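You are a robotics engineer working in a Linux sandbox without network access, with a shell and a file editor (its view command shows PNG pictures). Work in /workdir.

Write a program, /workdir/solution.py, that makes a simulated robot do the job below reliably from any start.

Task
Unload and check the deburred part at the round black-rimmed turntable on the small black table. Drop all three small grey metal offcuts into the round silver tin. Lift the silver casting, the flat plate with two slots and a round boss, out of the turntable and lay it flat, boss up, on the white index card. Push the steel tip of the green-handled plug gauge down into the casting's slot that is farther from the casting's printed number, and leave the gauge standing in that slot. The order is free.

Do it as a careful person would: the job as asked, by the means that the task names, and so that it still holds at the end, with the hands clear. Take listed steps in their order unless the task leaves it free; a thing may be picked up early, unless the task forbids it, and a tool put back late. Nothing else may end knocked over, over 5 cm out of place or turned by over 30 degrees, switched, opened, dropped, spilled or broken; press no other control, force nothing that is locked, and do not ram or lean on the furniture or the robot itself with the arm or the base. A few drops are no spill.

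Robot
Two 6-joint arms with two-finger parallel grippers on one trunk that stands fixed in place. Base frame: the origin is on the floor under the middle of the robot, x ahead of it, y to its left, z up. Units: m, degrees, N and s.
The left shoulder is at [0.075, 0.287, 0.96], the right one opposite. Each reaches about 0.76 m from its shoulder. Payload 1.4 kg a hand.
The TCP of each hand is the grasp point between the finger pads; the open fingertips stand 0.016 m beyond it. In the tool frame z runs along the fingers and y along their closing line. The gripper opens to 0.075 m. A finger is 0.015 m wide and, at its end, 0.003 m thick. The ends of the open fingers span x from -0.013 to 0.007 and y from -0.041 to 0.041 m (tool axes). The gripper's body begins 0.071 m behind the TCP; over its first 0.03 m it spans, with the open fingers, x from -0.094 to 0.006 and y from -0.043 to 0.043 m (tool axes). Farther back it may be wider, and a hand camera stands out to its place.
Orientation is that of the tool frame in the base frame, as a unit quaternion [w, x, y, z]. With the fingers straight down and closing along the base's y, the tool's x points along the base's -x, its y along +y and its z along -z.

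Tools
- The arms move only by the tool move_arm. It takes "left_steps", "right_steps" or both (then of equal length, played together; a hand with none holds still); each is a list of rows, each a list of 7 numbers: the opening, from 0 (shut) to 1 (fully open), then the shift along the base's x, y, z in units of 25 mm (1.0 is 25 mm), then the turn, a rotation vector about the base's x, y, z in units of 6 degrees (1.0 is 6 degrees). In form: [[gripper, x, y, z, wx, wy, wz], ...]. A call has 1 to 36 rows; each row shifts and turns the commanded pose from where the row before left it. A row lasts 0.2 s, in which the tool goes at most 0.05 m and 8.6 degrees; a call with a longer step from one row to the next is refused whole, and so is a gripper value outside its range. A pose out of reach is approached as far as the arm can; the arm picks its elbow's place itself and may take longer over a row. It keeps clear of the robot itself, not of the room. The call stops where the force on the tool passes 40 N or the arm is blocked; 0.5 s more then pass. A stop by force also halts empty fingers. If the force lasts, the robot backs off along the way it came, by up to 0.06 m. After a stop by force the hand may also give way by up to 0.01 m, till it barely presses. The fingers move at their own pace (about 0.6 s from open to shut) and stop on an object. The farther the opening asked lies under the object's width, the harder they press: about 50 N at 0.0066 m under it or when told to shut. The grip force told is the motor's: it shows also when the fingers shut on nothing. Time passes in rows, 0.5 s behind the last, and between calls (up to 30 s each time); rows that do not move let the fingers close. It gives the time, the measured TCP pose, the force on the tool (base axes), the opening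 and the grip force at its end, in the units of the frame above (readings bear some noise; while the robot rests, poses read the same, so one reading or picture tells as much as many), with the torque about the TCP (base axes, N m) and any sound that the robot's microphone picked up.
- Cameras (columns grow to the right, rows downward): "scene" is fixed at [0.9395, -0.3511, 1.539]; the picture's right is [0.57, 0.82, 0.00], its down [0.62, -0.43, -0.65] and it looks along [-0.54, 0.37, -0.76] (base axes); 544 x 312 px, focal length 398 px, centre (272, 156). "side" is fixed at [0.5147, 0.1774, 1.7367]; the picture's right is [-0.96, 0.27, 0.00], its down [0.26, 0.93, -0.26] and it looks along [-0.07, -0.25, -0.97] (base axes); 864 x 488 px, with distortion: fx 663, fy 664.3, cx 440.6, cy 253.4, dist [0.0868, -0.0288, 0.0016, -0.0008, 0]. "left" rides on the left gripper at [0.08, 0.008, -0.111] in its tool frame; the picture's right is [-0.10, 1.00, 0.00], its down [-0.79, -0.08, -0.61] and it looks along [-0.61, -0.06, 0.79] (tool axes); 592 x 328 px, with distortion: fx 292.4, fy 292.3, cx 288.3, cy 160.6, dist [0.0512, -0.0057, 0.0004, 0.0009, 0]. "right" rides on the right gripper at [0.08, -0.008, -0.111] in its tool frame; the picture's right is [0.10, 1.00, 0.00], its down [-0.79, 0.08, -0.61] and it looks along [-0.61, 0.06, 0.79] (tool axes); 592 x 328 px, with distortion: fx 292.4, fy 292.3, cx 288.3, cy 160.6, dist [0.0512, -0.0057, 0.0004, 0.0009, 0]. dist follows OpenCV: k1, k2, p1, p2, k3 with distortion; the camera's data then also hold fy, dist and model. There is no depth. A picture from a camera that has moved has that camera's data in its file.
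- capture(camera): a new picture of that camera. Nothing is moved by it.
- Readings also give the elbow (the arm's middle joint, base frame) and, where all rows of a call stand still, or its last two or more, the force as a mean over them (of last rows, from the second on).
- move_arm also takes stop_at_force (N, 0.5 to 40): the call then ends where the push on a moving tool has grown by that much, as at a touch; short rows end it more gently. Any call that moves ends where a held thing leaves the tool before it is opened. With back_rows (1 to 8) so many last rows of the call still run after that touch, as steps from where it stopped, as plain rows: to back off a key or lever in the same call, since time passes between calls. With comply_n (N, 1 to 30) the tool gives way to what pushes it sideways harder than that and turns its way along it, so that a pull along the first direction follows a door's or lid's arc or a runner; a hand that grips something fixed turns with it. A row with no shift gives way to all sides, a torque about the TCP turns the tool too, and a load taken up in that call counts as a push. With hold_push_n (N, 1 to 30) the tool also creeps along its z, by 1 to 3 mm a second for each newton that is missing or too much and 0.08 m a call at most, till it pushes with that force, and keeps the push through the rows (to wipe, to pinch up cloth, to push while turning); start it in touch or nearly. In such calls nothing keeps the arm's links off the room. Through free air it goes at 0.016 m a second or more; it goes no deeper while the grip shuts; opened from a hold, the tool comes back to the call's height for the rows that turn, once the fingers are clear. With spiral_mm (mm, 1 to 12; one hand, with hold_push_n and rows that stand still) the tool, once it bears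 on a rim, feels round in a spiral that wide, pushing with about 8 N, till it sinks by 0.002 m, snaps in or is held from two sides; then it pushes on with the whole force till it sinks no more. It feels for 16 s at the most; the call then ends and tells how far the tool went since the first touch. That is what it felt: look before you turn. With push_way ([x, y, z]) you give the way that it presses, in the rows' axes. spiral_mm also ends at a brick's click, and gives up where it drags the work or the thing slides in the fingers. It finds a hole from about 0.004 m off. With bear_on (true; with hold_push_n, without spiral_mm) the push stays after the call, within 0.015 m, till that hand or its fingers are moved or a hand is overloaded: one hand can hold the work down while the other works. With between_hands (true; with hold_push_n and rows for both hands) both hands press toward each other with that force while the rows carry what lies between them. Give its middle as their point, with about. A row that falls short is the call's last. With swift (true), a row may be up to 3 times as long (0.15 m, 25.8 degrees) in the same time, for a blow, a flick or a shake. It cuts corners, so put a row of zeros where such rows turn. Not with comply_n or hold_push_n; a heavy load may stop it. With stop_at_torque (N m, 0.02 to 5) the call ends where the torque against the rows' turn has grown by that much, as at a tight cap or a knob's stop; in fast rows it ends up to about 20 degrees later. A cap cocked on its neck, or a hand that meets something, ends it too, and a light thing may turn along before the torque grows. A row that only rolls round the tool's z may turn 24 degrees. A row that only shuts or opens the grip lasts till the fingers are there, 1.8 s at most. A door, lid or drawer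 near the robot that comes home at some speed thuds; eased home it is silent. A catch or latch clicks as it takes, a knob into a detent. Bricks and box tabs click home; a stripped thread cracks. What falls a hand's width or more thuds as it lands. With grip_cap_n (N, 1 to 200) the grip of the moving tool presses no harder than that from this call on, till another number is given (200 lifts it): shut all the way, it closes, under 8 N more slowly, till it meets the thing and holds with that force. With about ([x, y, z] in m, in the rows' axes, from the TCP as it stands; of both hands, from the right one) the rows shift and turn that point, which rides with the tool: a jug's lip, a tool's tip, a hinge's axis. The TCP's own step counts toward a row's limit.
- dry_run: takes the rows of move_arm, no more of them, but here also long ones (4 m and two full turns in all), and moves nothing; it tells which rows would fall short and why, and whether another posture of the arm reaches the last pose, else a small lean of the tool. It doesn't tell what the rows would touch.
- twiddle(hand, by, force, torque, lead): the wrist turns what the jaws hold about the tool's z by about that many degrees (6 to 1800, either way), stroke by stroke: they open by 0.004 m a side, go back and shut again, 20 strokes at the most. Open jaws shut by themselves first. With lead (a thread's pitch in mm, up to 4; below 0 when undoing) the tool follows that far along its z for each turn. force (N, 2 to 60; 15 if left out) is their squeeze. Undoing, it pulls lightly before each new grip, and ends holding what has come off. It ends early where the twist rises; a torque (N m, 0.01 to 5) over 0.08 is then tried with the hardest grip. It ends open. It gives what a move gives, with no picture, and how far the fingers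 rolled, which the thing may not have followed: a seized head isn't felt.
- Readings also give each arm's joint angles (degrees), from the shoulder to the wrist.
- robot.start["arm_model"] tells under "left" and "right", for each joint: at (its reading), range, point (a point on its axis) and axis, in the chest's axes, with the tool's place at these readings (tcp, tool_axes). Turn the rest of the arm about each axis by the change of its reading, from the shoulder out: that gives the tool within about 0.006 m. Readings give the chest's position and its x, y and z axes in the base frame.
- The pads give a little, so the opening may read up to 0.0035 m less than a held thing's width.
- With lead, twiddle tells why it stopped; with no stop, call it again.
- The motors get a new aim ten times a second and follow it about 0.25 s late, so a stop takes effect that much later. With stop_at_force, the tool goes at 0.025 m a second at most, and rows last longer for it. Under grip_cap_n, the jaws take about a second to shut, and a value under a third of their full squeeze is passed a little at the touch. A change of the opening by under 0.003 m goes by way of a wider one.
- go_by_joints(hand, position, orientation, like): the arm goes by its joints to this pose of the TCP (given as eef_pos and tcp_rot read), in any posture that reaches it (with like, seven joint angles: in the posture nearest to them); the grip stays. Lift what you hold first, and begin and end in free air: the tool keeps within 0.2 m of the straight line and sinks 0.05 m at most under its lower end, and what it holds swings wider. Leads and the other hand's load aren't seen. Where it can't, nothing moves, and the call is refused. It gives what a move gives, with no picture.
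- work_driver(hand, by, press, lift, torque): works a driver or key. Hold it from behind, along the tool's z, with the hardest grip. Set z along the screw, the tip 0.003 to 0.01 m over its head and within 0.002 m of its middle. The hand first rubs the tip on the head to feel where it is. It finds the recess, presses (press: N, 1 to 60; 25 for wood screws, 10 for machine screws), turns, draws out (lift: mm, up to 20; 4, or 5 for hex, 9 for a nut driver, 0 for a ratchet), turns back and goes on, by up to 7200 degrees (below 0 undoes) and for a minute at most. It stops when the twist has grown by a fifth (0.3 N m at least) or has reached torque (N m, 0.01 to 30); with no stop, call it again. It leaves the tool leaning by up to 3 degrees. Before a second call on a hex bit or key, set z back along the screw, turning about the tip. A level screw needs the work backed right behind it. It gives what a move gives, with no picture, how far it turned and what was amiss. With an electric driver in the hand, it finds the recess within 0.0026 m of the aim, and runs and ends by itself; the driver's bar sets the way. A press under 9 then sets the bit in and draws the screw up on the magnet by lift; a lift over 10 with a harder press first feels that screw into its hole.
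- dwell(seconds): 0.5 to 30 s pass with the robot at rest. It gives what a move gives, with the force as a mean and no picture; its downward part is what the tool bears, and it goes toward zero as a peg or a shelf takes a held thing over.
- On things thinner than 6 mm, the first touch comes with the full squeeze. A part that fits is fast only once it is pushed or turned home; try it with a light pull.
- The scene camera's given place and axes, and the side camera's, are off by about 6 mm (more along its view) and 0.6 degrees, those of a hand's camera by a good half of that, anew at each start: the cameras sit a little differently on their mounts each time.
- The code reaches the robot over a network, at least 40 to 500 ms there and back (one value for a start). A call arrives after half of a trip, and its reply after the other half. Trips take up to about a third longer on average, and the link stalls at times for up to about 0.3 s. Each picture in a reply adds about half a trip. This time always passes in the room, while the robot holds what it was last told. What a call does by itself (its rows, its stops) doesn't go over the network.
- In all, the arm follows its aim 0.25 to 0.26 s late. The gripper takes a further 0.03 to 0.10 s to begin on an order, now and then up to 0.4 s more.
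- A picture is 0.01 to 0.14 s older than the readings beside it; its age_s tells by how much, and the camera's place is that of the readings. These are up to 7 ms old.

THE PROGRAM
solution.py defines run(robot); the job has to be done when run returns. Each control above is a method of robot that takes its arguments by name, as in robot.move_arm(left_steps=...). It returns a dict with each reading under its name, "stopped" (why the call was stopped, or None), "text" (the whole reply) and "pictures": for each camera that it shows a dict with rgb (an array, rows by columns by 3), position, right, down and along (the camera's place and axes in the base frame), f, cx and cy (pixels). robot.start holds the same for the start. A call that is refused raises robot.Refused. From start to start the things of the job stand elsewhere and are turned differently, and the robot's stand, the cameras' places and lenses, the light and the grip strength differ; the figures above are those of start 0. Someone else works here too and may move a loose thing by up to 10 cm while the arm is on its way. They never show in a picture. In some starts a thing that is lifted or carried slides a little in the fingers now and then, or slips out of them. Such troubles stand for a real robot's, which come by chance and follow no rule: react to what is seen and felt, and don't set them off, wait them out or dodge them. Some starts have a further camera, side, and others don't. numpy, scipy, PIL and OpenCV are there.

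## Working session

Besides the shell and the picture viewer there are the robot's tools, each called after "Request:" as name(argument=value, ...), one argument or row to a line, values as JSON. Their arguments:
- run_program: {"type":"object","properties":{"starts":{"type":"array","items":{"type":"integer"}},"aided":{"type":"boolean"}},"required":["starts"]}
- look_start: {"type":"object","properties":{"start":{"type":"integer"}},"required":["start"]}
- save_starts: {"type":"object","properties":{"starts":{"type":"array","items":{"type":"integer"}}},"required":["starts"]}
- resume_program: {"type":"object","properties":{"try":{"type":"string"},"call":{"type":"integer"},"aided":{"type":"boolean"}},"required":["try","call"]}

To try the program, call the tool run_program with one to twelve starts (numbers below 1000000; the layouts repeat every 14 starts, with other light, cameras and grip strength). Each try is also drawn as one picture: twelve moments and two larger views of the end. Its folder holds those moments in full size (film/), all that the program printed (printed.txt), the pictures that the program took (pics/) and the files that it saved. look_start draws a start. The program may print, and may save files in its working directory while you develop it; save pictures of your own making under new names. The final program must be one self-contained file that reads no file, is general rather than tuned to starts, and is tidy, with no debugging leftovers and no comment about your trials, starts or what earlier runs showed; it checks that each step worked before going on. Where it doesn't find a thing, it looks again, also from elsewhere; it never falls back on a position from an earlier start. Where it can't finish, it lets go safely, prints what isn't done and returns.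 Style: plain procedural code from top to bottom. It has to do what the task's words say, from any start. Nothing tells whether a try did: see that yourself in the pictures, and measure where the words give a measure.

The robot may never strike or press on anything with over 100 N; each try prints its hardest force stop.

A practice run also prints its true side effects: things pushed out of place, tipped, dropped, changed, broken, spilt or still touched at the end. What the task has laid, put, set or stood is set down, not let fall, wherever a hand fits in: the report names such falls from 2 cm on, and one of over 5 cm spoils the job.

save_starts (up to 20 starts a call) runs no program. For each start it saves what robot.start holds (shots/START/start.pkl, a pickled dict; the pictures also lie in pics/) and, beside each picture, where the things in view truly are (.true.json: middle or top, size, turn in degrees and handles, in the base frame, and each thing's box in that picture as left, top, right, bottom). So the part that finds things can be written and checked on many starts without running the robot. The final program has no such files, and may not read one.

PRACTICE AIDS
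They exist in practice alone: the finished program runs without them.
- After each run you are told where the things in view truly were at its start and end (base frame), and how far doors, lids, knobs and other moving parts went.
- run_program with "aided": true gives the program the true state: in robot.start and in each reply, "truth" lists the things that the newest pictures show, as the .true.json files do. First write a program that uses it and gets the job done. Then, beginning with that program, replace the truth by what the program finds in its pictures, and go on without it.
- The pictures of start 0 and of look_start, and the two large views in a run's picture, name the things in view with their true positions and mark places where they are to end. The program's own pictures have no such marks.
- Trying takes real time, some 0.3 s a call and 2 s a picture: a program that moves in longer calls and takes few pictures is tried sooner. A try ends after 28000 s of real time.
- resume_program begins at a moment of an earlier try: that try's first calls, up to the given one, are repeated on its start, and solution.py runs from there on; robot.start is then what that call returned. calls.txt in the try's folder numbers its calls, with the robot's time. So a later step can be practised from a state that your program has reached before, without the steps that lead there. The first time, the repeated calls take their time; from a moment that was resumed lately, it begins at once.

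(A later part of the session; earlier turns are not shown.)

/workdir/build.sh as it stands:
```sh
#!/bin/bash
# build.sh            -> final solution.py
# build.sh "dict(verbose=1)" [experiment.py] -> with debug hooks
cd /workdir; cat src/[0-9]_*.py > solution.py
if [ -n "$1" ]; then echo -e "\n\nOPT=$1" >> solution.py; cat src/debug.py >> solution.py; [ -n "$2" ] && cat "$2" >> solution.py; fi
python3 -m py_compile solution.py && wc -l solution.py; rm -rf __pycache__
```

```bash
cd /workdir && cat src/5_job.py
```

```text
# ---------------------------------------------------------------- picking up and setting down

HOVER = 0.06


def just_above_table(T, opening, gap):
    """A hand pose shifted up or down till its fingertips are that far from the table."""
    tips = [(x, y * (opening / 2 + 0.003), 0.016) for x in (-0.007, 0.007) for y in (-1, 1)]
    return raised(T, TABLE_HEIGHT + gap - apply(T, tips)[:, 2].min())


def low_obstacles(cell, arm, without=None):
    """Obstacles for planning work right on the table's top, with the other arm parked."""
    table, *things = obstacles(cell, arm, without, parked=True)
    top, *fixtures = table["model"]["solids"]
    return [dict(table, model=dict(solids=[top]), T=raised(table["T"], -0.007)),
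            dict(table, model=dict(solids=fixtures)), *things]


def grasp_penalty(cell, arm, T, opening, things, height):
    """Bars a hand pose that can't be reached, and counts narrow gaps and earlier failures against it."""
    if not reaches(arm, T, backed_off(T, height)):
        return np.inf
    narrow = 0
    for rise in (0, 0.02, 0.04):
        narrow = max(narrow, tightness(clearance(arm, backed_off(T, rise), opening, things), 0.002, 0.008))
        if narrow == np.inf:
            break
    return narrow + (max(12 - range_left(arm, T), 0) / 8) ** 2 + 2 * (nearness(T, cell["failed grasps"]) ** 10).sum()


def go(cell, arm, goal, low=False, within=0.006):
    """Travel to a pose, at last after parking the other hand; fails also if a load is lost on the way."""
    held = arm["held"]
    for attempt in range(4):
        if attempt == 2:
            park(cell, other_arm(cell, arm))
        arrived = travel(cell, arm, goal, low, within)
        if arrived or arm["held"] is not held:
            break
    return arrived and arm["held"] is held


def approach(cell, arm, thing, grasp, opening, height):
    """Bring the open fingers round a thing, looking on the way; fails if anything is not as expected."""
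    relative = np.linalg.inv(thing["T"]) @ grasp
    if not go(cell, arm, backed_off(grasp, height)):
        return False
    set_opening(cell, arm, opening)
    views = [hand_view(cell, arm), *fixed_views(cell)]
    if not all_in_place(cell, views) or not confirm(cell, thing, views[:1], freedom(thing) / 2):
        return False
    if (move_straight(cell, arm, backed_off(thing["T"] @ relative, 0.02), 0.012, within=0.004)
            and confirm(cell, thing, [hand_view(cell, arm)], freedom(thing) / 2)
            and move_straight(cell, arm, thing["T"] @ relative, within=0.0015)):
        return True
    withdraw(cell, arm, 0.04)
    return False


def take(cell, arm, thing, grasp, opening, height, squeeze=FULL_SQUEEZE):
    """Grip a thing; tells whether the fingers hold something of its width."""
    if approach(cell, arm, thing, grasp, opening, height):
        set_opening(cell, arm, 0, squeeze)
        thing["sure"] = False
        least, most = GRIP_WIDTHS[thing["kind"]]
        if least < arm["width"] < most:
            arm.update(held=thing, grip=np.linalg.inv(true_pose(arm)) @ thing["T"], taken_at=true_pose(arm))
            return True
        set_opening(cell, arm, opening)
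        withdraw(cell, arm, height)
    cell["failed grasps"] = np.r_[cell["failed grasps"], [grasp]]
    return False


def measure_load(cell, arm, views):
    """Find how the held thing sits in the hand, where it may have slid or pivoted; tells whether it was seen."""
    thing, rest, results = arm["held"], others(cell, arm["held"]), []
    least, hand = LEAST_SUPPORT[thing["kind"]], true_pose(arm)
    for pivot, deviations in [(0, spread(2.5, 3)), *product((0, -20, 20, -40, 40), [spread(7, 9)])]:
        trial = dict(thing, T=hand @ turned("y", pivot) @ arm["grip"])
        value = refine(views, trial, rest, deviations)[0]
        worst = min((v * count + 5) / (count + 12) for v, count in (support([view], [trial], rest) for view in views))
        results.append((value + worst - 0.15 * bool(results), value, trial["T"]))
        if value > 1.5 * least and worst > 0.25:
            break
    _, value, T = max(results, key=lambda result: result[0])
    if value > least:
        thing["T"], arm["grip"] = T, np.linalg.inv(hand) @ T
    return value > least


def lift(cell, arm, height):
    """Raise what has just been gripped and see how it sits; tells whether it is up and still held."""
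    goal = raised(true_pose(arm), height)
    for _ in range(3):
        if not arm["held"] or move_straight(cell, arm, goal, 0.005, within=0.008):
            break
    if arm["held"]:
        measure_load(cell, arm, [hand_view(cell, arm), *fixed_views(cell)])
    return arm["held"] is not None and true_pose(arm)[2, 3] > goal[2, 3] - 0.013


def lower(cell, arm, goal):
    """Bring the held thing down to where a hand pose would put it; tells whether it has got there."""
    place = goal @ arm["grip"]
    move_straight(cell, arm, raised(goal, 0.015), 0.01, within=0.003)
    if arm["held"] and measure_load(cell, arm, all_views(cell)) and reaches(arm, place @ np.linalg.inv(arm["grip"])):
        goal = place @ np.linalg.inv(arm["grip"])
    for height, pace, within in ((0.005, 0.005, 0.002), (-0.002, 0.003, None)):
        if arm["held"]:
            move_straight(cell, arm, raised(goal, height), pace, within)
    return arm["held"] is not None and true_pose(arm)[2, 3] < goal[2, 3] + 0.008


def let_go(cell, arm, play):
    """Hand a load's weight over to what it rests on, and open the fingers by some play."""
    if arm["load"]:
        send(cell, arm, straight(arm["command"], leading(arm, 0)))
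    arm.update(held=None, load=0)
    set_opening(cell, arm, arm["width"] + play)


def leave(cell, arm):
    """Let go of the held thing where it rests, draw back and see how it has come to lie."""
    thing, deviations = arm["held"], spread(3, 4, 2, 3)
    lying_gauge = thing["kind"] == "gauge" and tilt(thing["T"]) > 45
    let_go(cell, arm, 0.014 if lying_gauge else 0.021)
    withdraw(cell, arm, 0.04)
    if lying_gauge:
        x, y, _ = apply(thing["T"], UP * HANDLE_MIDDLE)
        thing["T"], deviations = flat_pose(x, y, 0, heading(-thing["T"][:3, 2])) @ GAUGE_LYING, SLIDING
    confirm(cell, thing, all_views(cell), deviations)


def put_back(cell, arm):
    """Set a thing that is still held down where it was taken, or else on whatever is under it."""
    if arm["held"] and go(cell, arm, raised(arm["taken_at"], 0.03), low=True):
        lower(cell, arm, arm["taken_at"])
    elif arm["held"]:
        things, poses = obstacles(cell, arm), [raised(true_pose(arm), -drop) for drop in np.arange(0, 0.2, 0.002)]
        touching = (T for T in poses if clearance(arm, T, arm["width"], things, arm["held"]) < 0.001)
        lower(cell, arm, next(touching, poses[0]))
    if arm["held"]:
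        leave(cell, arm)


def post_watcher(cell, arm, targets, away, avoid, **wishes):
    """Set the other hand to watch some points where an arm is going to work, or else park it."""
    park(cell, arm)
    if not watch(cell, other_arm(cell, arm), targets, away, avoid, **wishes):
        park(cell, other_arm(cell, arm))


# ---------------------------------------------------------------- offcuts

def plan_offcut_grasp(cell, offcut):
    """The arm, hand pose, opening and squeeze with which to take an offcut, best across its width.

    Its ends are slanted, so lengthwise it is taken softly and by the corners of its long side.
    """
    yaw, options = heading(offcut["T"][:3, 0]), []
    things = {side: low_obstacles(cell, arm, offcut) for side, arm in cell["arms"].items()}
    for flip, skew, lean, side, (quarter, opening, extra) in product(
            (0, 180), (0, -12, 12, -24, 24), range(-32, 49, 8), (0, -6, 6),
            ((0, 0.034, 0), (0, 0.026, 0.8), (0, 0.021, 3), (90, 0.036, 3.5), (90, 0.03, 5))):
        centre = apply(offcut["T"], (0, -0.005 if quarter else 0, 0))
        T = turned("z", yaw + flip + quarter + skew) @ turned("x", side) @ hand_pose(0, lean)
        T = just_above_table(pose(centre - 0.012 * T[:3, 2]) @ T, opening, 0.0015)
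        cost = (skew / 15) ** 2 + (lean / 25) ** 2 + (side / 5) ** 2 + extra
        options += [(cost + np.linalg.norm(centre - arm["base"]) / 0.1, arm, T, opening, 8 if quarter else FULL_SQUEEZE)
                    for arm in cell["arms"].values()]

    def penalty(arm, T, opening, _):
        return grasp_penalty(cell, arm, T, opening, things[arm["side"]], HOVER)

    return best_option(options, penalty)[1]


def plan_drop(cell, arm):
    """The hand pose in which to let go of an offcut: deep in the tin, but above and beside those already there."""
    tin, things, options = one(cell, "tin"), obstacles(cell, arm), []
    outward, lowest = heading(tin["T"][:3, 3] - arm["base"]), 0.022 + 0.007 * min(len(cell["drop spots"]), 2)
    spots = at_height(np.r_[[(0, 0)], circle(0, 0, 0.009, 4), circle(0, 0, 0.017, 8)], 0)
    for swing, lean, spot, higher in product((0, -25, 25, -50, 50), range(0, 49, 8), spots, (0, 0.01, 0.022)):
        T = hand_pose(outward + swing, lean)
        crowding = sum(max(1 - np.linalg.norm(spot - used) / 0.024, 0) for used in cell["drop spots"])
        cost = abs(swing) / 100 + ((lean - 16) / 25) ** 2 + higher / 0.012 + 2 * crowding
        T = pose(tin["T"][:3, 3] + spot + UP * (lowest + higher) - apply(T, arm["grip"][:3, 3])) @ T
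        options.append((cost, T, 0.09 - lowest - higher, spot))

    def penalty(T, rise, _):
        if not reaches(arm, T, raised(T, rise)):
            return np.inf
        return tightness(clearance(arm, T, arm["width"] + 0.012, things), 0.004, 0.012)

    return best_option(options, penalty)[1]


def drop_in_tin(cell, arm):
    """Carry the held offcut over the tin, make sure of the tin, and let go inside it."""
    for _ in range(4):
        plan = arm["held"] and look_for(cell, "tin") and plan_drop(cell, arm)
        if not plan:
            return
        (goal, rise, spot), tin = plan, one(cell, "tin")
        offset = pose(-tin["T"][:3, 3]) @ goal
        if not go(cell, arm, raised(goal, rise)):
            continue
        view = hand_view(cell, arm)
        if not confirm(cell, tin, [view], spread(3, 0.01, 0.2)):
            find_again(cell, "tin", [view, *fixed_views(cell)])
            continue
        goal = pose(tin["T"][:3, 3]) @ offset
        if move_straight(cell, arm, goal) and arm["held"] and distance(true_pose(arm), goal) < 0.012:
            cell["things"] = others(cell, arm["held"])
            let_go(cell, arm, 0.012)
            cell["drop spots"].append(spot)
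            cell["offcuts left"] -= 1
        move_straight(cell, arm, raised(goal, rise), 0.012)


def offcuts_are_cleared(cell):
    return cell["offcuts left"] == 0


def clear_offcuts(cell):
    surveys = cell["surveys"]
    for _ in range(12):
        if offcuts_are_cleared(cell) or cell["surveys"] > surveys + 4 or not look_for(cell, "tin"):
            return
        for offcut in sorted(all_of(cell, "offcut"), key=lambda thing: -thing["T"][1, 3]):
            plan = offcut["sure"] and plan_offcut_grasp(cell, offcut)
            if plan:
                arm, grasp, opening, squeeze = plan
                park(cell, other_arm(cell, arm))
                if take(cell, arm, offcut, grasp, opening, HOVER, squeeze):
                    withdraw(cell, arm, HOVER)
                    drop_in_tin(cell, arm)
                    put_back(cell, arm)
                break
        else:
            survey(cell)


# ---------------------------------------------------------------- casting

CASTING_WEIGHT = 6.3
CASTING_OPENING = 0.06
CASTING_CORNERS = at_height(np.array([(84, -50), (84, 50), (-85, 50), (-85, 7), (-62, -50)]) / 1000, 0)
CARRY_HEIGHT = 0.075


def off_centre(card, points):
    """A cost for how far points lie from the card's middle."""
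    return np.linalg.norm(apply(np.linalg.inv(card["T"]), points)[..., :2] / [0.014, 0.010], axis=-1) ** 1.5


def casting_places(cell):
    """Costs and poses in which the casting lies on or near the card, clear of its neighbours."""
    card, size = one(cell, "card"), 0.002
    things = low_obstacles(cell, cell["arms"]["left"], one(cell, "casting"))[1:]
    grid = plane_grid(middle(card) - 0.21, middle(card) + 0.21, TABLE_HEIGHT, size)
    gaps = np.min([depth_outside(grid.reshape(-1, 3) + UP * z, things, 0.02) for z in (0.004, 0.02, 0.048)], 0)
    gaps = gaps.reshape(grid.shape[:2]).astype(np.float32)
    costs = np.where(inside_table(one(cell, "table"), grid) > 0.03, off_centre(card, grid), np.inf)
    places = []
    for yaw in range(-180, 180, 5):
        footprint = np.zeros((101, 101), np.uint8)
        outline = (apply(turned("z", yaw), CASTING_CORNERS)[:, [1, 0]] / size).round().astype(np.int32) + 50
        cv2.fillConvexPoly(footprint, cv2.convexHull(outline), 1)
        total = costs + tightness(cv2.erode(gaps, footprint, borderValue=0), 0.002, 0.008)
        while total.min() < np.inf:
            i, j = np.unravel_index(total.argmin(), total.shape)
            places.append((total[i, j], flat_pose(*grid[i, j] + UP * 0.002, yaw)))
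            near = 2 + int(total[i, j] / 2)
            total[max(i - near, 0):i + near + 1, max(j - near, 0):j + near + 1] = np.inf
    return places


def plan_casting_place(arm, grip, places, things):
    """The cost and the hand pose of the best place for the casting, held as given.

    The casting may come down on one long edge, since it then pivots between the pads and lies flat.
    """
    costs, poses = (np.array(column) for column in zip(*places))
    options = []
    for pivot in (0, -8, 8, -16, 16, -28, 28):
        hands = poses @ np.linalg.inv(grip) @ turned("y", pivot)
        totals = costs + (pivot / 6) ** 2 + (joints_for(arm, hands)[:, 5] / 90) ** 2
        options += [(totals[k], hands[k]) for k in np.flatnonzero(range_left(arm, hands) > -3)]

    def penalty(T):
        if not reaches(arm, T, raised(T, CARRY_HEIGHT)):
            return np.inf
        return tightness(clearance(arm, T, CASTING_OPENING, things), 0.004, 0.012)

    return best_option(sorted(options, key=lambda option: option[0])[:300], penalty)


def plan_casting_grasp(cell, places):
    """The arm and the grasp round the boss that can both lift the casting and lay it down.

    The fingers close along the casting's length, so that its weight can't swing it between the pads.
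    """
    casting, options = one(cell, "casting"), []
    things = {side: low_obstacles(cell, arm, casting) for side, arm in cell["arms"].items()}
    for arm, side, skew, lean in product(cell["arms"].values(), (-90, 90), (0, -6, 6, -12, 12), range(10, 71, 5)):
        T = casting["T"] @ pose(BOSS + UP * 0.005) @ hand_pose(side + skew, lean)
        options.append(((skew / 3) ** 2 + ((lean - 45) / 25) ** 2, arm, T))
    least = min(cost for cost, _ in places)

    def penalty(arm, T):
        if not reaches(arm, raised(T, 0.035)):
            return np.inf
        narrow = grasp_penalty(cell, arm, T, CASTING_OPENING, things[arm["side"]], 0.04)
< truncated lines 317-406 >
...), *product(cell["arms"].values(), (-40, 40))]:
        if arm:
            park(cell, other_arm(cell, arm))
            watch(cell, arm, corners, 0.2, turn=turn)
        pairs = [(ink(cell, view, 1), ink(cell, view, -1)) for view in all_views(cell)]
        left, right = np.sum([(0.004, 0.004), *(pair for pair in pairs if None not in pair)], 0)
        if max(left, right) > 3 * min(left, right):
            cell["number side"] = np.sign(left - right)
            return


# ---------------------------------------------------------------- gauge

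GAUGE_OPENING = 0.029


def gauge_grip(facing, lean, from_tip, gap=0.0007):
    """Where the lying gauge is in the tool frame when it is taken across its handle."""
    T = hand_pose(facing, lean)
    T = just_above_table(pose(apply(GAUGE_LYING, UP * from_tip) - 0.011 * T[:3, 2]) @ T, GAUGE_OPENING, gap)
    return np.linalg.inv(T) @ GAUGE_LYING


def slot_bottom(cell):
    """The middle of the slot that is farther from the number, on the card."""
    return one(cell, "casting")["T"] @ pose(SLOT * [1, -cell["number side"], 0])


def plan_insertion(cell, arm, grip, things):
    """The cost and the hand pose that best stands the gauge, held as given, in its slot."""
    def penalty(T):
        if not reaches(arm, T, raised(T, 0.04), backed_off(T, 0.04)):
            return np.inf
        return tightness(clearance(arm, T, GAUGE_OPENING + 0.007, things), 0.005, 0.015)

    poses = [pose(slot_bottom(cell)[:3, 3]) @ turned("z", yaw) @ np.linalg.inv(grip) for yaw in range(0, 360, 6)]
    return best_option([(((joints_for(arm, T)[4:] / [25, 60]) ** 2).sum(), T) for T in poses], penalty)


def standing_grips(cell, things):
    """The grips from which the gauge can be stood in its slot, each with its cost and its arm."""
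    options = []
    for arm in cell["arms"].values():
        for facing, lean in [(180, lean) for lean in range(-45, -14, 5)] + [(0, 45), (0, 55)]:
            grip = gauge_grip(facing, lean, 0.071)
            cost = plan_insertion(cell, arm, grip, things[arm["side"]])[0] + ((abs(lean) - 35) / 15) ** 2
            if cost < np.inf:
                options.append((cost, arm, grip))
    return options


def gauge_penalty(cell, arm, lying, grip, things):
    return grasp_penalty(cell, arm, lying @ np.linalg.inv(grip), GAUGE_OPENING, things[arm["side"]], 0.04)


def plan_gauge_grasp(cell, lying, grips, things):
    """The cost, the arm and the best of some grips for the gauge as it lies."""
    return best_option(grips, lambda arm, grip: gauge_penalty(cell, arm, lying, grip, things))


def turning_grips(cell, things):
    """The grips in which the gauge can be taken as it lies now, each with its cost and its arm."""
    options = []
    for arm, facing, lean, from_tip, gap in product(cell["arms"].values(), (0, 180), range(-24, 49, 12),
                                                    (0.042, 0.055, 0.07), (0.0007, 0.004)):
        grip = gauge_grip(facing, lean, from_tip, gap)
        cost = gauge_penalty(cell, arm, one(cell, "gauge")["T"], grip, things)
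        if cost < np.inf:
            options.append((cost + (lean / 25) ** 2 + abs(from_tip - 0.05) / 0.03 + 4 * (gap > 0.001), arm, grip))
    return options


def plan_gauge_turn(cell, grips, things):
    """An arm, a grip and a new place for the gauge, from which it can be taken in a standing grip."""
    centre, table, turning = middle(one(cell, "gauge")), one(cell, "table"), turning_grips(cell, things)
    if not grips or not turning:
        return None
    options, least = [], min(cost for cost, _, _ in grips)
    spots = plane_grid(centre - 0.3, centre + 0.3, 0, 0.015).reshape(-1, 3)
    for yaw in range(0, 360, 15):
        lying = turned("z", yaw) @ GAUGE_LYING
        margins = inside_table(table, spots[:, None] + apply(lying, [UP * 0, UP * 0.085])).min(1)
        costs = np.linalg.norm((spots - centre)[:, :2], axis=1) / 0.05 + np.maximum(0.012 - margins, 0) / 0.008
        options += [(costs[k], pose(spots[k]) @ lying) for k in np.flatnonzero(margins > 0.004)]
    grips = [(cost - least, arm, grip) for cost, arm, grip in grips if cost < least + 1.2]

    def penalty(lying):
        if not any(range_left(arm, lying @ np.linalg.inv(grip)) > 2 for _, arm, grip in grips):
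            return np.inf
        total = tightness(depth_outside(apply(lying, SURFACES["gauge"]), things["left"][1:]).min(), 0.005, 0.015)
        for choice in (grips, turning):
            if total < np.inf:
                total += plan_gauge_grasp(cell, lying, choice, things)[0]
        return total

    plan = best_option(options, penalty)[1]
    return plan and (*plan_gauge_grasp(cell, *plan, turning, things)[1], *plan)


def turn_gauge(cell, arm, grip, lying):
    """Lay the gauge down in a new place, keeping it low over the table; tells whether that worked."""
    gauge = one(cell, "gauge")
    park(cell, other_arm(cell, arm))
    if take(cell, arm, gauge, gauge["T"] @ np.linalg.inv(grip), GAUGE_OPENING, 0.04) and lift(cell, arm, 0.02):
        goal = lying @ np.linalg.inv(arm["grip"])
        goal = goal if reaches(arm, goal) else lying @ np.linalg.inv(grip)
        if go(cell, arm, raised(goal, 0.02), low=True) and lower(cell, arm, goal):
            leave(cell, arm)
            return True
    put_back(cell, arm)
    return False


def watch_slot(cell, arm, grip, grasp):
    """Set the other hand to look along the slot, clear of the arm that will bring the gauge."""
    plan = plan_insertion(cell, arm, grip, low_obstacles(cell, arm, one(cell, "gauge")))[1] or []
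    hands = [hand for T in plan for hand in (T, raised(T, 0.04), backed_off(T, 0.04))] + [backed_off(grasp, 0.02)]
    targets = apply(slot_bottom(cell), [(x, 0, z) for x in (-0.02, 0, 0.02) for z in (0.017, 0.035, 0.055)])
    post_watcher(cell, arm, targets, 0.2, [part for hand in hands for part in arm_body(arm, hand)],
                 along=heading(slot_bottom(cell)[:3, 0]))


def measure_gauge(cell, arm):
    """Find the held gauge against the casting itself; fails if either is not where it should be."""
    if not arm["held"]:
        return False
    casting, views = one(cell, "casting"), all_views(cell)
    if not confirm(cell, casting, views, SLIDING):
        return False
    for view in views:
        fit([view], [casting], [(view, view["T"], spread(1, 0.2))], (1.5, 1), others(cell, casting))
    return measure_load(cell, arm, views)


def tip_in_slot(cell):
    """The end of the gauge's tip, measured from the bottom of its slot."""
    return apply(np.linalg.inv(slot_bottom(cell)), one(cell, "gauge")["T"][:3, 3])


def hand_for_tip(cell, arm, tip):
    """The hand pose that holds the gauge upright with its tip at a place measured from the slot's bottom."""
    gauge = one(cell, "gauge")["T"]
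    axis = np.cross(gauge[:3, 2], UP)
    step = np.r_[apply(slot_bottom(cell), tip) - gauge[:3, 3], unit(axis) * np.radians(tilt(gauge))]
    return nudge(true_pose(arm), step, gauge[:3, 3])


def tip_weights(cell, arm):
    """What counts in a miss of the hand: mainly how far it takes the tip across the slot."""
    to_tip = np.eye(6)
    to_tip[:3, 3:] = np.cross(np.eye(3), arm["held"]["T"][:3, 3] - true_pose(arm)[:3, 3]).T
    return block_diag(np.diag([0.2, 1, 0.4]) @ slot_bottom(cell)[:3, :3].T, 0.02 * np.eye(3)) @ to_tip


def is_seated(cell, most_tilt, most_off):
    along, across, height = np.abs(tip_in_slot(cell))
    return tilt(one(cell, "gauge")["T"]) < most_tilt and along < 0.025 and max(across, height) < most_off


def bring_gauge(cell, arm):
    """Hold the gauge upright over its slot, with the other hand watching."""
    plan = plan_insertion(cell, arm, arm["grip"], low_obstacles(cell, arm))[1]
    if not plan or not go(cell, arm, raised(*plan, PLATE + 0.02), low=True):
        return False
    if is_parked(cell, other_arm(cell, arm)):
        watch_slot(cell, arm, arm["grip"], true_pose(arm))
    return measure_gauge(cell, arm)


def line_up_gauge(cell, arm, across):
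    """Bring the tip just over the slot, so far across its middle, correcting by what is seen."""
    for height in (0.008, 0.003, 0.003, 0.003):
        goal = hand_for_tip(cell, arm, (0, across, PLATE + height))
        move_straight(cell, arm, goal, 0.004, 0.0007, tip_weights(cell, arm))
        if not measure_gauge(cell, arm):
            return False
        if height < 0.005 and abs(tip_in_slot(cell)[1] - across) < 0.001 and tilt(arm["held"]["T"]) < 2.5:
            break
    return True


def find_slot(cell, arm):
    """Try the tip in the slot till it sinks in, lined up anew each time and mostly against the way it slid off."""
    across = 0
    for next_offset in (-0.001, 0, -0.002, 0.001, 0.002, 0):
        if not line_up_gauge(cell, arm, across):
            return False
        move_straight(cell, arm, hand_for_tip(cell, arm, (0, across, PLATE - 0.007)), 0.001)
        if not measure_gauge(cell, arm):
            return False
        if tip_in_slot(cell)[2] < PLATE - 0.003:
            return True
        across = next_offset * np.sign(tip_in_slot(cell)[1])
    return False


def push_gauge_home(cell, arm):
    """Push the tip down the slot and ease off; tells whether the gauge then stands upright on the bottom."""
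    for depth in (0.004, -0.003, -0.001, -0.006, -0.001, -0.001):
        move_straight(cell, arm, hand_for_tip(cell, arm, tip_in_slot(cell) * [1, 1, 0] + UP * depth), 0.002)
        if not measure_gauge(cell, arm) or tip_in_slot(cell)[2] > PLATE - 0.003:
            return False
        if depth == -0.001 and is_seated(cell, 3, 0.003):
            return True
    return False


def insert_gauge(cell, arm, grip):
    """Take the gauge in a standing grip and leave it in its slot, or else where it was."""
    gauge = one(cell, "gauge")
    grasp = gauge["T"] @ np.linalg.inv(grip)
    watch_slot(cell, arm, grip, grasp)
    lifted = take(cell, arm, gauge, grasp, GAUGE_OPENING, 0.04) and lift(cell, arm, 0.03)
    for _ in range(3 if lifted else 0):
        if bring_gauge(cell, arm) and find_slot(cell, arm) and push_gauge_home(cell, arm):
            leave(cell, arm)
        if arm["held"]:
            move_straight(cell, arm, raised(true_pose(arm), max(PLATE + 0.02 - tip_in_slot(cell)[2], 0)), 0.004)
        if not (arm["held"] and look_for(cell, "casting") and casting_is_placed(cell)):
            break
        watch_slot(cell, arm, arm["grip"], true_pose(arm))
    put_back(cell, arm)


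def gauge_is_standing(cell):
    return is_known(cell, "casting", "gauge") and is_seated(cell, 10, 0.006)


def stand_gauge(cell):
    """Stand the gauge in the casting on the card, after turning it on the table if no good grip reaches it."""
    if casting_is_placed(cell) and not cell["number side"]:
        read_number(cell)
    patience = 5
    for _ in range(8 if cell["number side"] else 0):
        if not casting_is_placed(cell) or not look_for(cell, "gauge") or gauge_is_standing(cell):
            return
        gauge = one(cell, "gauge")
        things = {side: low_obstacles(cell, arm, gauge) for side, arm in cell["arms"].items()}
        grips = standing_grips(cell, things)
        cost, plan = plan_gauge_grasp(cell, gauge["T"], grips, things)
        turn = cost > patience and plan_gauge_turn(cell, grips, things)
        if turn:
            patience += 4 * turn_gauge(cell, *turn)
        elif plan:
            insert_gauge(cell, *plan)
        else:
            survey(cell)


# ---------------------------------------------------------------- the job

STEPS = [(clear_offcuts, offcuts_are_cleared, "not all three offcuts are in the tin"),
         (place_casting, casting_is_placed, "the casting does not lie flat on the card"),
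         (stand_gauge, gauge_is_standing, "the gauge does not stand in the slot farther from the number")]


def room(table):
    """Further things to keep clear of: the trunk's beam, the bench to the left, the pins round the turntable."""
    return [dict(kind="room", model=model([], [prism(*block)]), T=T) for block, T in (
        ((rectangle(30, 0, 280, 900), 0, 870), np.eye(4)),
        ((rectangle(0, 550, 2000, 500), -700, 700), table["T"]),
        ((circle(0, 0, 97), 0, 58), table["T"]))]


def set_up(robot):
    """The state of the work: both arms, the fixed cameras and the things found."""
    start = robot.start
    cell = {"robot": robot, "arms": {}, "cameras": {}, "things": [], "room": [], "surveys": 0, "blank surveys": 0,
            "offcuts left": 3, "drop spots": [], "failed grasps": np.zeros((0, 4, 4)), "number side": 0}
    for side, y in (("left", 0.3), ("right", -0.3)):
        cell["arms"][side] = dict(
            side=side, base=np.array(start["chest position"]) + [0.06, y, 0], opening=FULL_OPENING,
            squeeze=FULL_SQUEEZE, held=None, grip=None, load=0, load_point=np.zeros(3),
            friction=FRICTION, bias=np.zeros(6), way=np.zeros(6),
            samples=[], errors=ERROR_USUAL, seen_at=np.zeros((0, 4, 4)), local_errors=np.zeros((0, 6)))
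    take_readings(cell, start)
    for side, arm in cell["arms"].items():
        arm.update(command=arm["read"], mount=camera_mount(arm, start["pictures"][side]))
    return cell


def look_for_table(cell):
    """Find the table and what is on it with the fixed cameras, helped by the hands' if need be."""
    pictures, arms, helpers = cell["robot"].start["pictures"], cell["arms"].values(), []
    views = {name: make_view(pictures[name]) for name in ("scene", "side") if name in pictures}
    for _ in range(3):
        table = find_table([mask_arms(view, arms) for view in views.values()] + helpers)
        if table:
            cell.update(things=[table], room=room(table), cameras={name: view["T"] for name, view in views.items()})
            for kind in ("casting", "tin", "card", "gauge"):
                find_again(cell, kind, list(views.values()))
            for thing in all_of(cell, "casting"):
                thing["sure"] = False
            return True
        for arm in arms:
            move_straight(cell, arm, pose((0.04, 0, 0.01)) @ true_pose(arm) @ turned("y", -6), 0.02)
        helpers = [dict(capture(cell, arm["side"]), T=true_pose(arm) @ arm["mount"]) for arm in arms]
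        views = {name: capture(cell, name) for name in views}
    return False


def run(robot):
    cell = set_up(robot)
    if not look_for_table(cell):
        print("Nothing is done: the table with the turntable was not found.")
        return
    for _ in range(3):
        survey(cell)
        for step, is_done, _ in STEPS:
            if not is_done(cell):
                step(cell)
        for arm in cell["arms"].values():
            park(cell, arm)
        all_in_place(cell, fixed_views(cell))
        left_open = [complaint for _, is_done, complaint in STEPS if not is_done(cell)]
        if not left_open:
            print("Done: the offcuts are in the tin, the casting is on the card, the gauge stands in its slot.")
            return
    print("Not done: " + "; ".join(left_open) + ".")
```

```bash
cd /workdir && sed -n 315,410p src/5_job.py
```

```text
            return np.inf
        narrow = grasp_penalty(cell, arm, T, CASTING_OPENING, things[arm["side"]], 0.04)
        if narrow < np.inf:
            narrow += plan_casting_place(arm, np.linalg.inv(T) @ casting["T"], places, things[arm["side"]])[0] - least
        return narrow

    return best_option(options, penalty)[1]


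def watch_card(cell, arm, grasp, places):
    """Set the other hand to watch the card, clear also of the higher poses that are commanded under load."""
    casting = one(cell, "casting")
    grip = np.linalg.inv(grasp) @ casting["T"]
    T, = plan_casting_place(arm, grip, places, low_obstacles(cell, arm, casting))[1]
    hands = T, raised(T, CARRY_HEIGHT), raised(grasp, 0.035)
    avoid = [part for hand in (*hands, raised(T, CARRY_HEIGHT + 0.07)) for part in arm_body(arm, hand)]
    corners = apply(T @ grip, at_height(rectangle(0, 0, 0.14, 0.08), PLATE + 0.002))
    post_watcher(cell, arm, corners, 0.3, avoid + [dict(casting, T=hand @ grip) for hand in hands])


def set_down_casting(cell, arm, places):
    """Carry the held casting over its place, make sure of the card and its neighbours, and lay it down."""
    for _ in range(5):
        plan = places and plan_casting_place(arm, arm["grip"], places, low_obstacles(cell, arm))[1]
        if not plan or not go(cell, arm, raised(*plan, CARRY_HEIGHT), low=True, within=0.008):
            return
        views = all_views(cell)
        measure_load(cell, arm, views)
        if all_in_place(cell, views):
            goal = plan_casting_place(arm, arm["grip"], places, low_obstacles(cell, arm))[1]
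            if not goal or path_length(*goal, *plan) > 0.06:
                continue
            if lower(cell, arm, *goal):
                leave(cell, arm)
            if not arm["held"]:
                return
            move_straight(cell, arm, raised(*goal, CARRY_HEIGHT), within=0.008)
            survey(cell)
        if not arm["held"] or not look_for(cell, "card", "tin"):
            return
        places = casting_places(cell)


def casting_is_placed(cell):
    if not is_known(cell, "casting", "card"):
        return False
    x, y, z = np.abs(apply(np.linalg.inv(one(cell, "card")["T"]), middle(one(cell, "casting"))))
    return tilt(one(cell, "casting")["T"]) < 2.5 and x < 0.05 and y < 0.036 and z < 0.006


def place_casting(cell):
    """Lay the casting on the card; if it has to land far from the middle, take it anew and do better."""
    for _ in range(6):
        if not look_for(cell, "casting", "card"):
            return
        casting = one(cell, "casting")
        present = off_centre(one(cell, "card"), middle(casting)) if casting_is_placed(cell) else np.inf
        places = casting_places(cell) if present > 3.5 else []
        better = [place for place in places if place[0] < present - 2]
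        plan = better and plan_casting_grasp(cell, better)
        if not plan and present < np.inf:
            return
        if not plan:
            survey(cell)
            continue
        arm, grasp = plan
        watch_card(cell, arm, grasp, better)
        if take(cell, arm, casting, grasp, CASTING_OPENING, 0.04):
            arm.update(load=CASTING_WEIGHT, load_point=apply(arm["grip"], (0.006, 0, 0.01)))
            if lift(cell, arm, 0.035):
                set_down_casting(cell, arm, places)
            put_back(cell, arm)


# ---------------------------------------------------------------- the casting's number

def ink(cell, view, side):
    """How much print a view shows beside the slots on one side of the casting; None if it can't tell."""
    patch = plane_grid((-0.004, 0.032), (0.026, 0.046), PLATE, 0.0005) * [1, side, 1]
    patch = apply(one(cell, "casting")["T"], patch)
    pixels = project(view, patch)
    area = cv2.contourArea(pixels[[0, 0, -1, -1], [0, -1, -1, 0]].astype(np.float32))
    if area < 140 or not visible_cells(view, patch, cell["things"]).all():
        return None
    grey = sample(view["tone"], pixels)[..., :3].mean(2)
    return cv2.morphologyEx(grey, cv2.MORPH_BLACKHAT, np.ones((11, 11))).mean() / grey.mean()


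def read_number(cell):
    """Note on which side of the casting its number is printed, looking closer until that is clear."""
    corners = apply(one(cell, "casting")["T"], at_height(rectangle(0.011, 0, 0.03, 0.092), PLATE + 0.002))
    for arm, turn in [(None, 0), *product(cell["arms"].values(), (-40, 40))]:
        if arm:
            park(cell, other_arm(cell, arm))
            watch(cell, arm, corners, 0.2, turn=turn)
        pairs = [(ink(cell, view, 1), ink(cell, view, -1)) for view in all_views(cell)]
```

```bash
cd /workdir && ./build.sh && awk 'length>120' solution.py | wc -l && grep -n -i -E "debug|dbg|truth|pickle|open\(|start [0-9]|trial[s ]|TODO|print\(" solution.py; cat > /tmp/unused.py <<'E'
import ast,re,collections
s=open('/workdir/solution.py').read()
t=ast.parse(s)
names=collections.Counter(n.id for n in ast.walk(t) if isinstance(n,ast.Name) and isinstance(n.ctx,ast.Load))
for n in t.body:
    if isinstance(n,ast.FunctionDef):
        if not names[n.name]: print('unused fn',n.name)
    elif isinstance(n,ast.Assign):
        for x in ast.walk(n.targets[0]):
            if isinstance(x,ast.Name) and not names[x.id]: print('unused const',x.id)
    elif isinstance(n,(ast.Import,ast.ImportFrom)):
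        for a in n.names:
            if not names[a.asname or a.name]: print('unused import',a.name)
for f in ast.walk(t):
    if isinstance(f,ast.FunctionDef):
        loads={n.id for n in ast.walk(f) if isinstance(n,ast.Name) and isinstance(n.ctx,ast.Load)}
        st={n.id for n in ast.walk(f) if isinstance(n,ast.Name) and isinstance(n.ctx,ast.Store)}|{a.arg for a in f.args.args}
        u=[x for x in st-loads if x!='_']
        if u: print(f.name,u)
E
python3 /tmp/unused.py; cat t28.py | head -50
```

```text
1979 solution.py
0
1095:    trial = dict(thing)
1336:        trial = dict(thing, T=hand @ turned("y", pivot) @ arm["grip"])
1965:        print("Nothing is done: the table with the turntable was not found.")
1977:            print("Done: the offcuts are in the tin, the casting is on the card, the gauge stands in its slot.")
1979:    print("Not done: " + "; ".join(left_open) + ".")
unused fn run
from dev import *
rng=np.random.default_rng(int(sys.argv[1]))
for s in range(int(sys.argv[1]),14,2):
    cell=fake_cell(s,True); O=all_of(cell,'offcut'); out=[]
    for k in range(8):
        o=O[k%3]; T0=o['T']
        while k>=3:
            a=rng.uniform(0,6.28); o['T']=flat_pose(*(T0[:2,3]+rng.uniform(.03,.1)*np.array([np.cos(a),np.sin(a)])),.744,rng.uniform(0,360)); p=apply(o['T'],SURFACES['offcut'])
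            if inside_table(one(cell,'table'),p).min()>.003 and depth_outside(p[p[:,2]>.746],others(cell,o)).min()>.004: break
        t=time.time(); r=plan_offcut_grasp(cell,o)
        if r: rel=(heading(r[1][:3,1])-heading(o['T'][:3,1])+45)%180-45; out.append('%s%d/%.0f/l%.0f/s%.0f'%(r[0]['side'][0],r[2]*1e3,rel,np.degrees(np.arcsin(-r[1][2,0])),np.degrees(np.arcsin(r[1][2,1]))))
        else: out.append('NONE%s y%.0f'%(((middle(o)-one(cell,'table')['T'][:3,3])[:2]*1e3).round(),heading(o['T'][:3,0])))
        o['T']=T0
    print(s,*out,flush=True)
```

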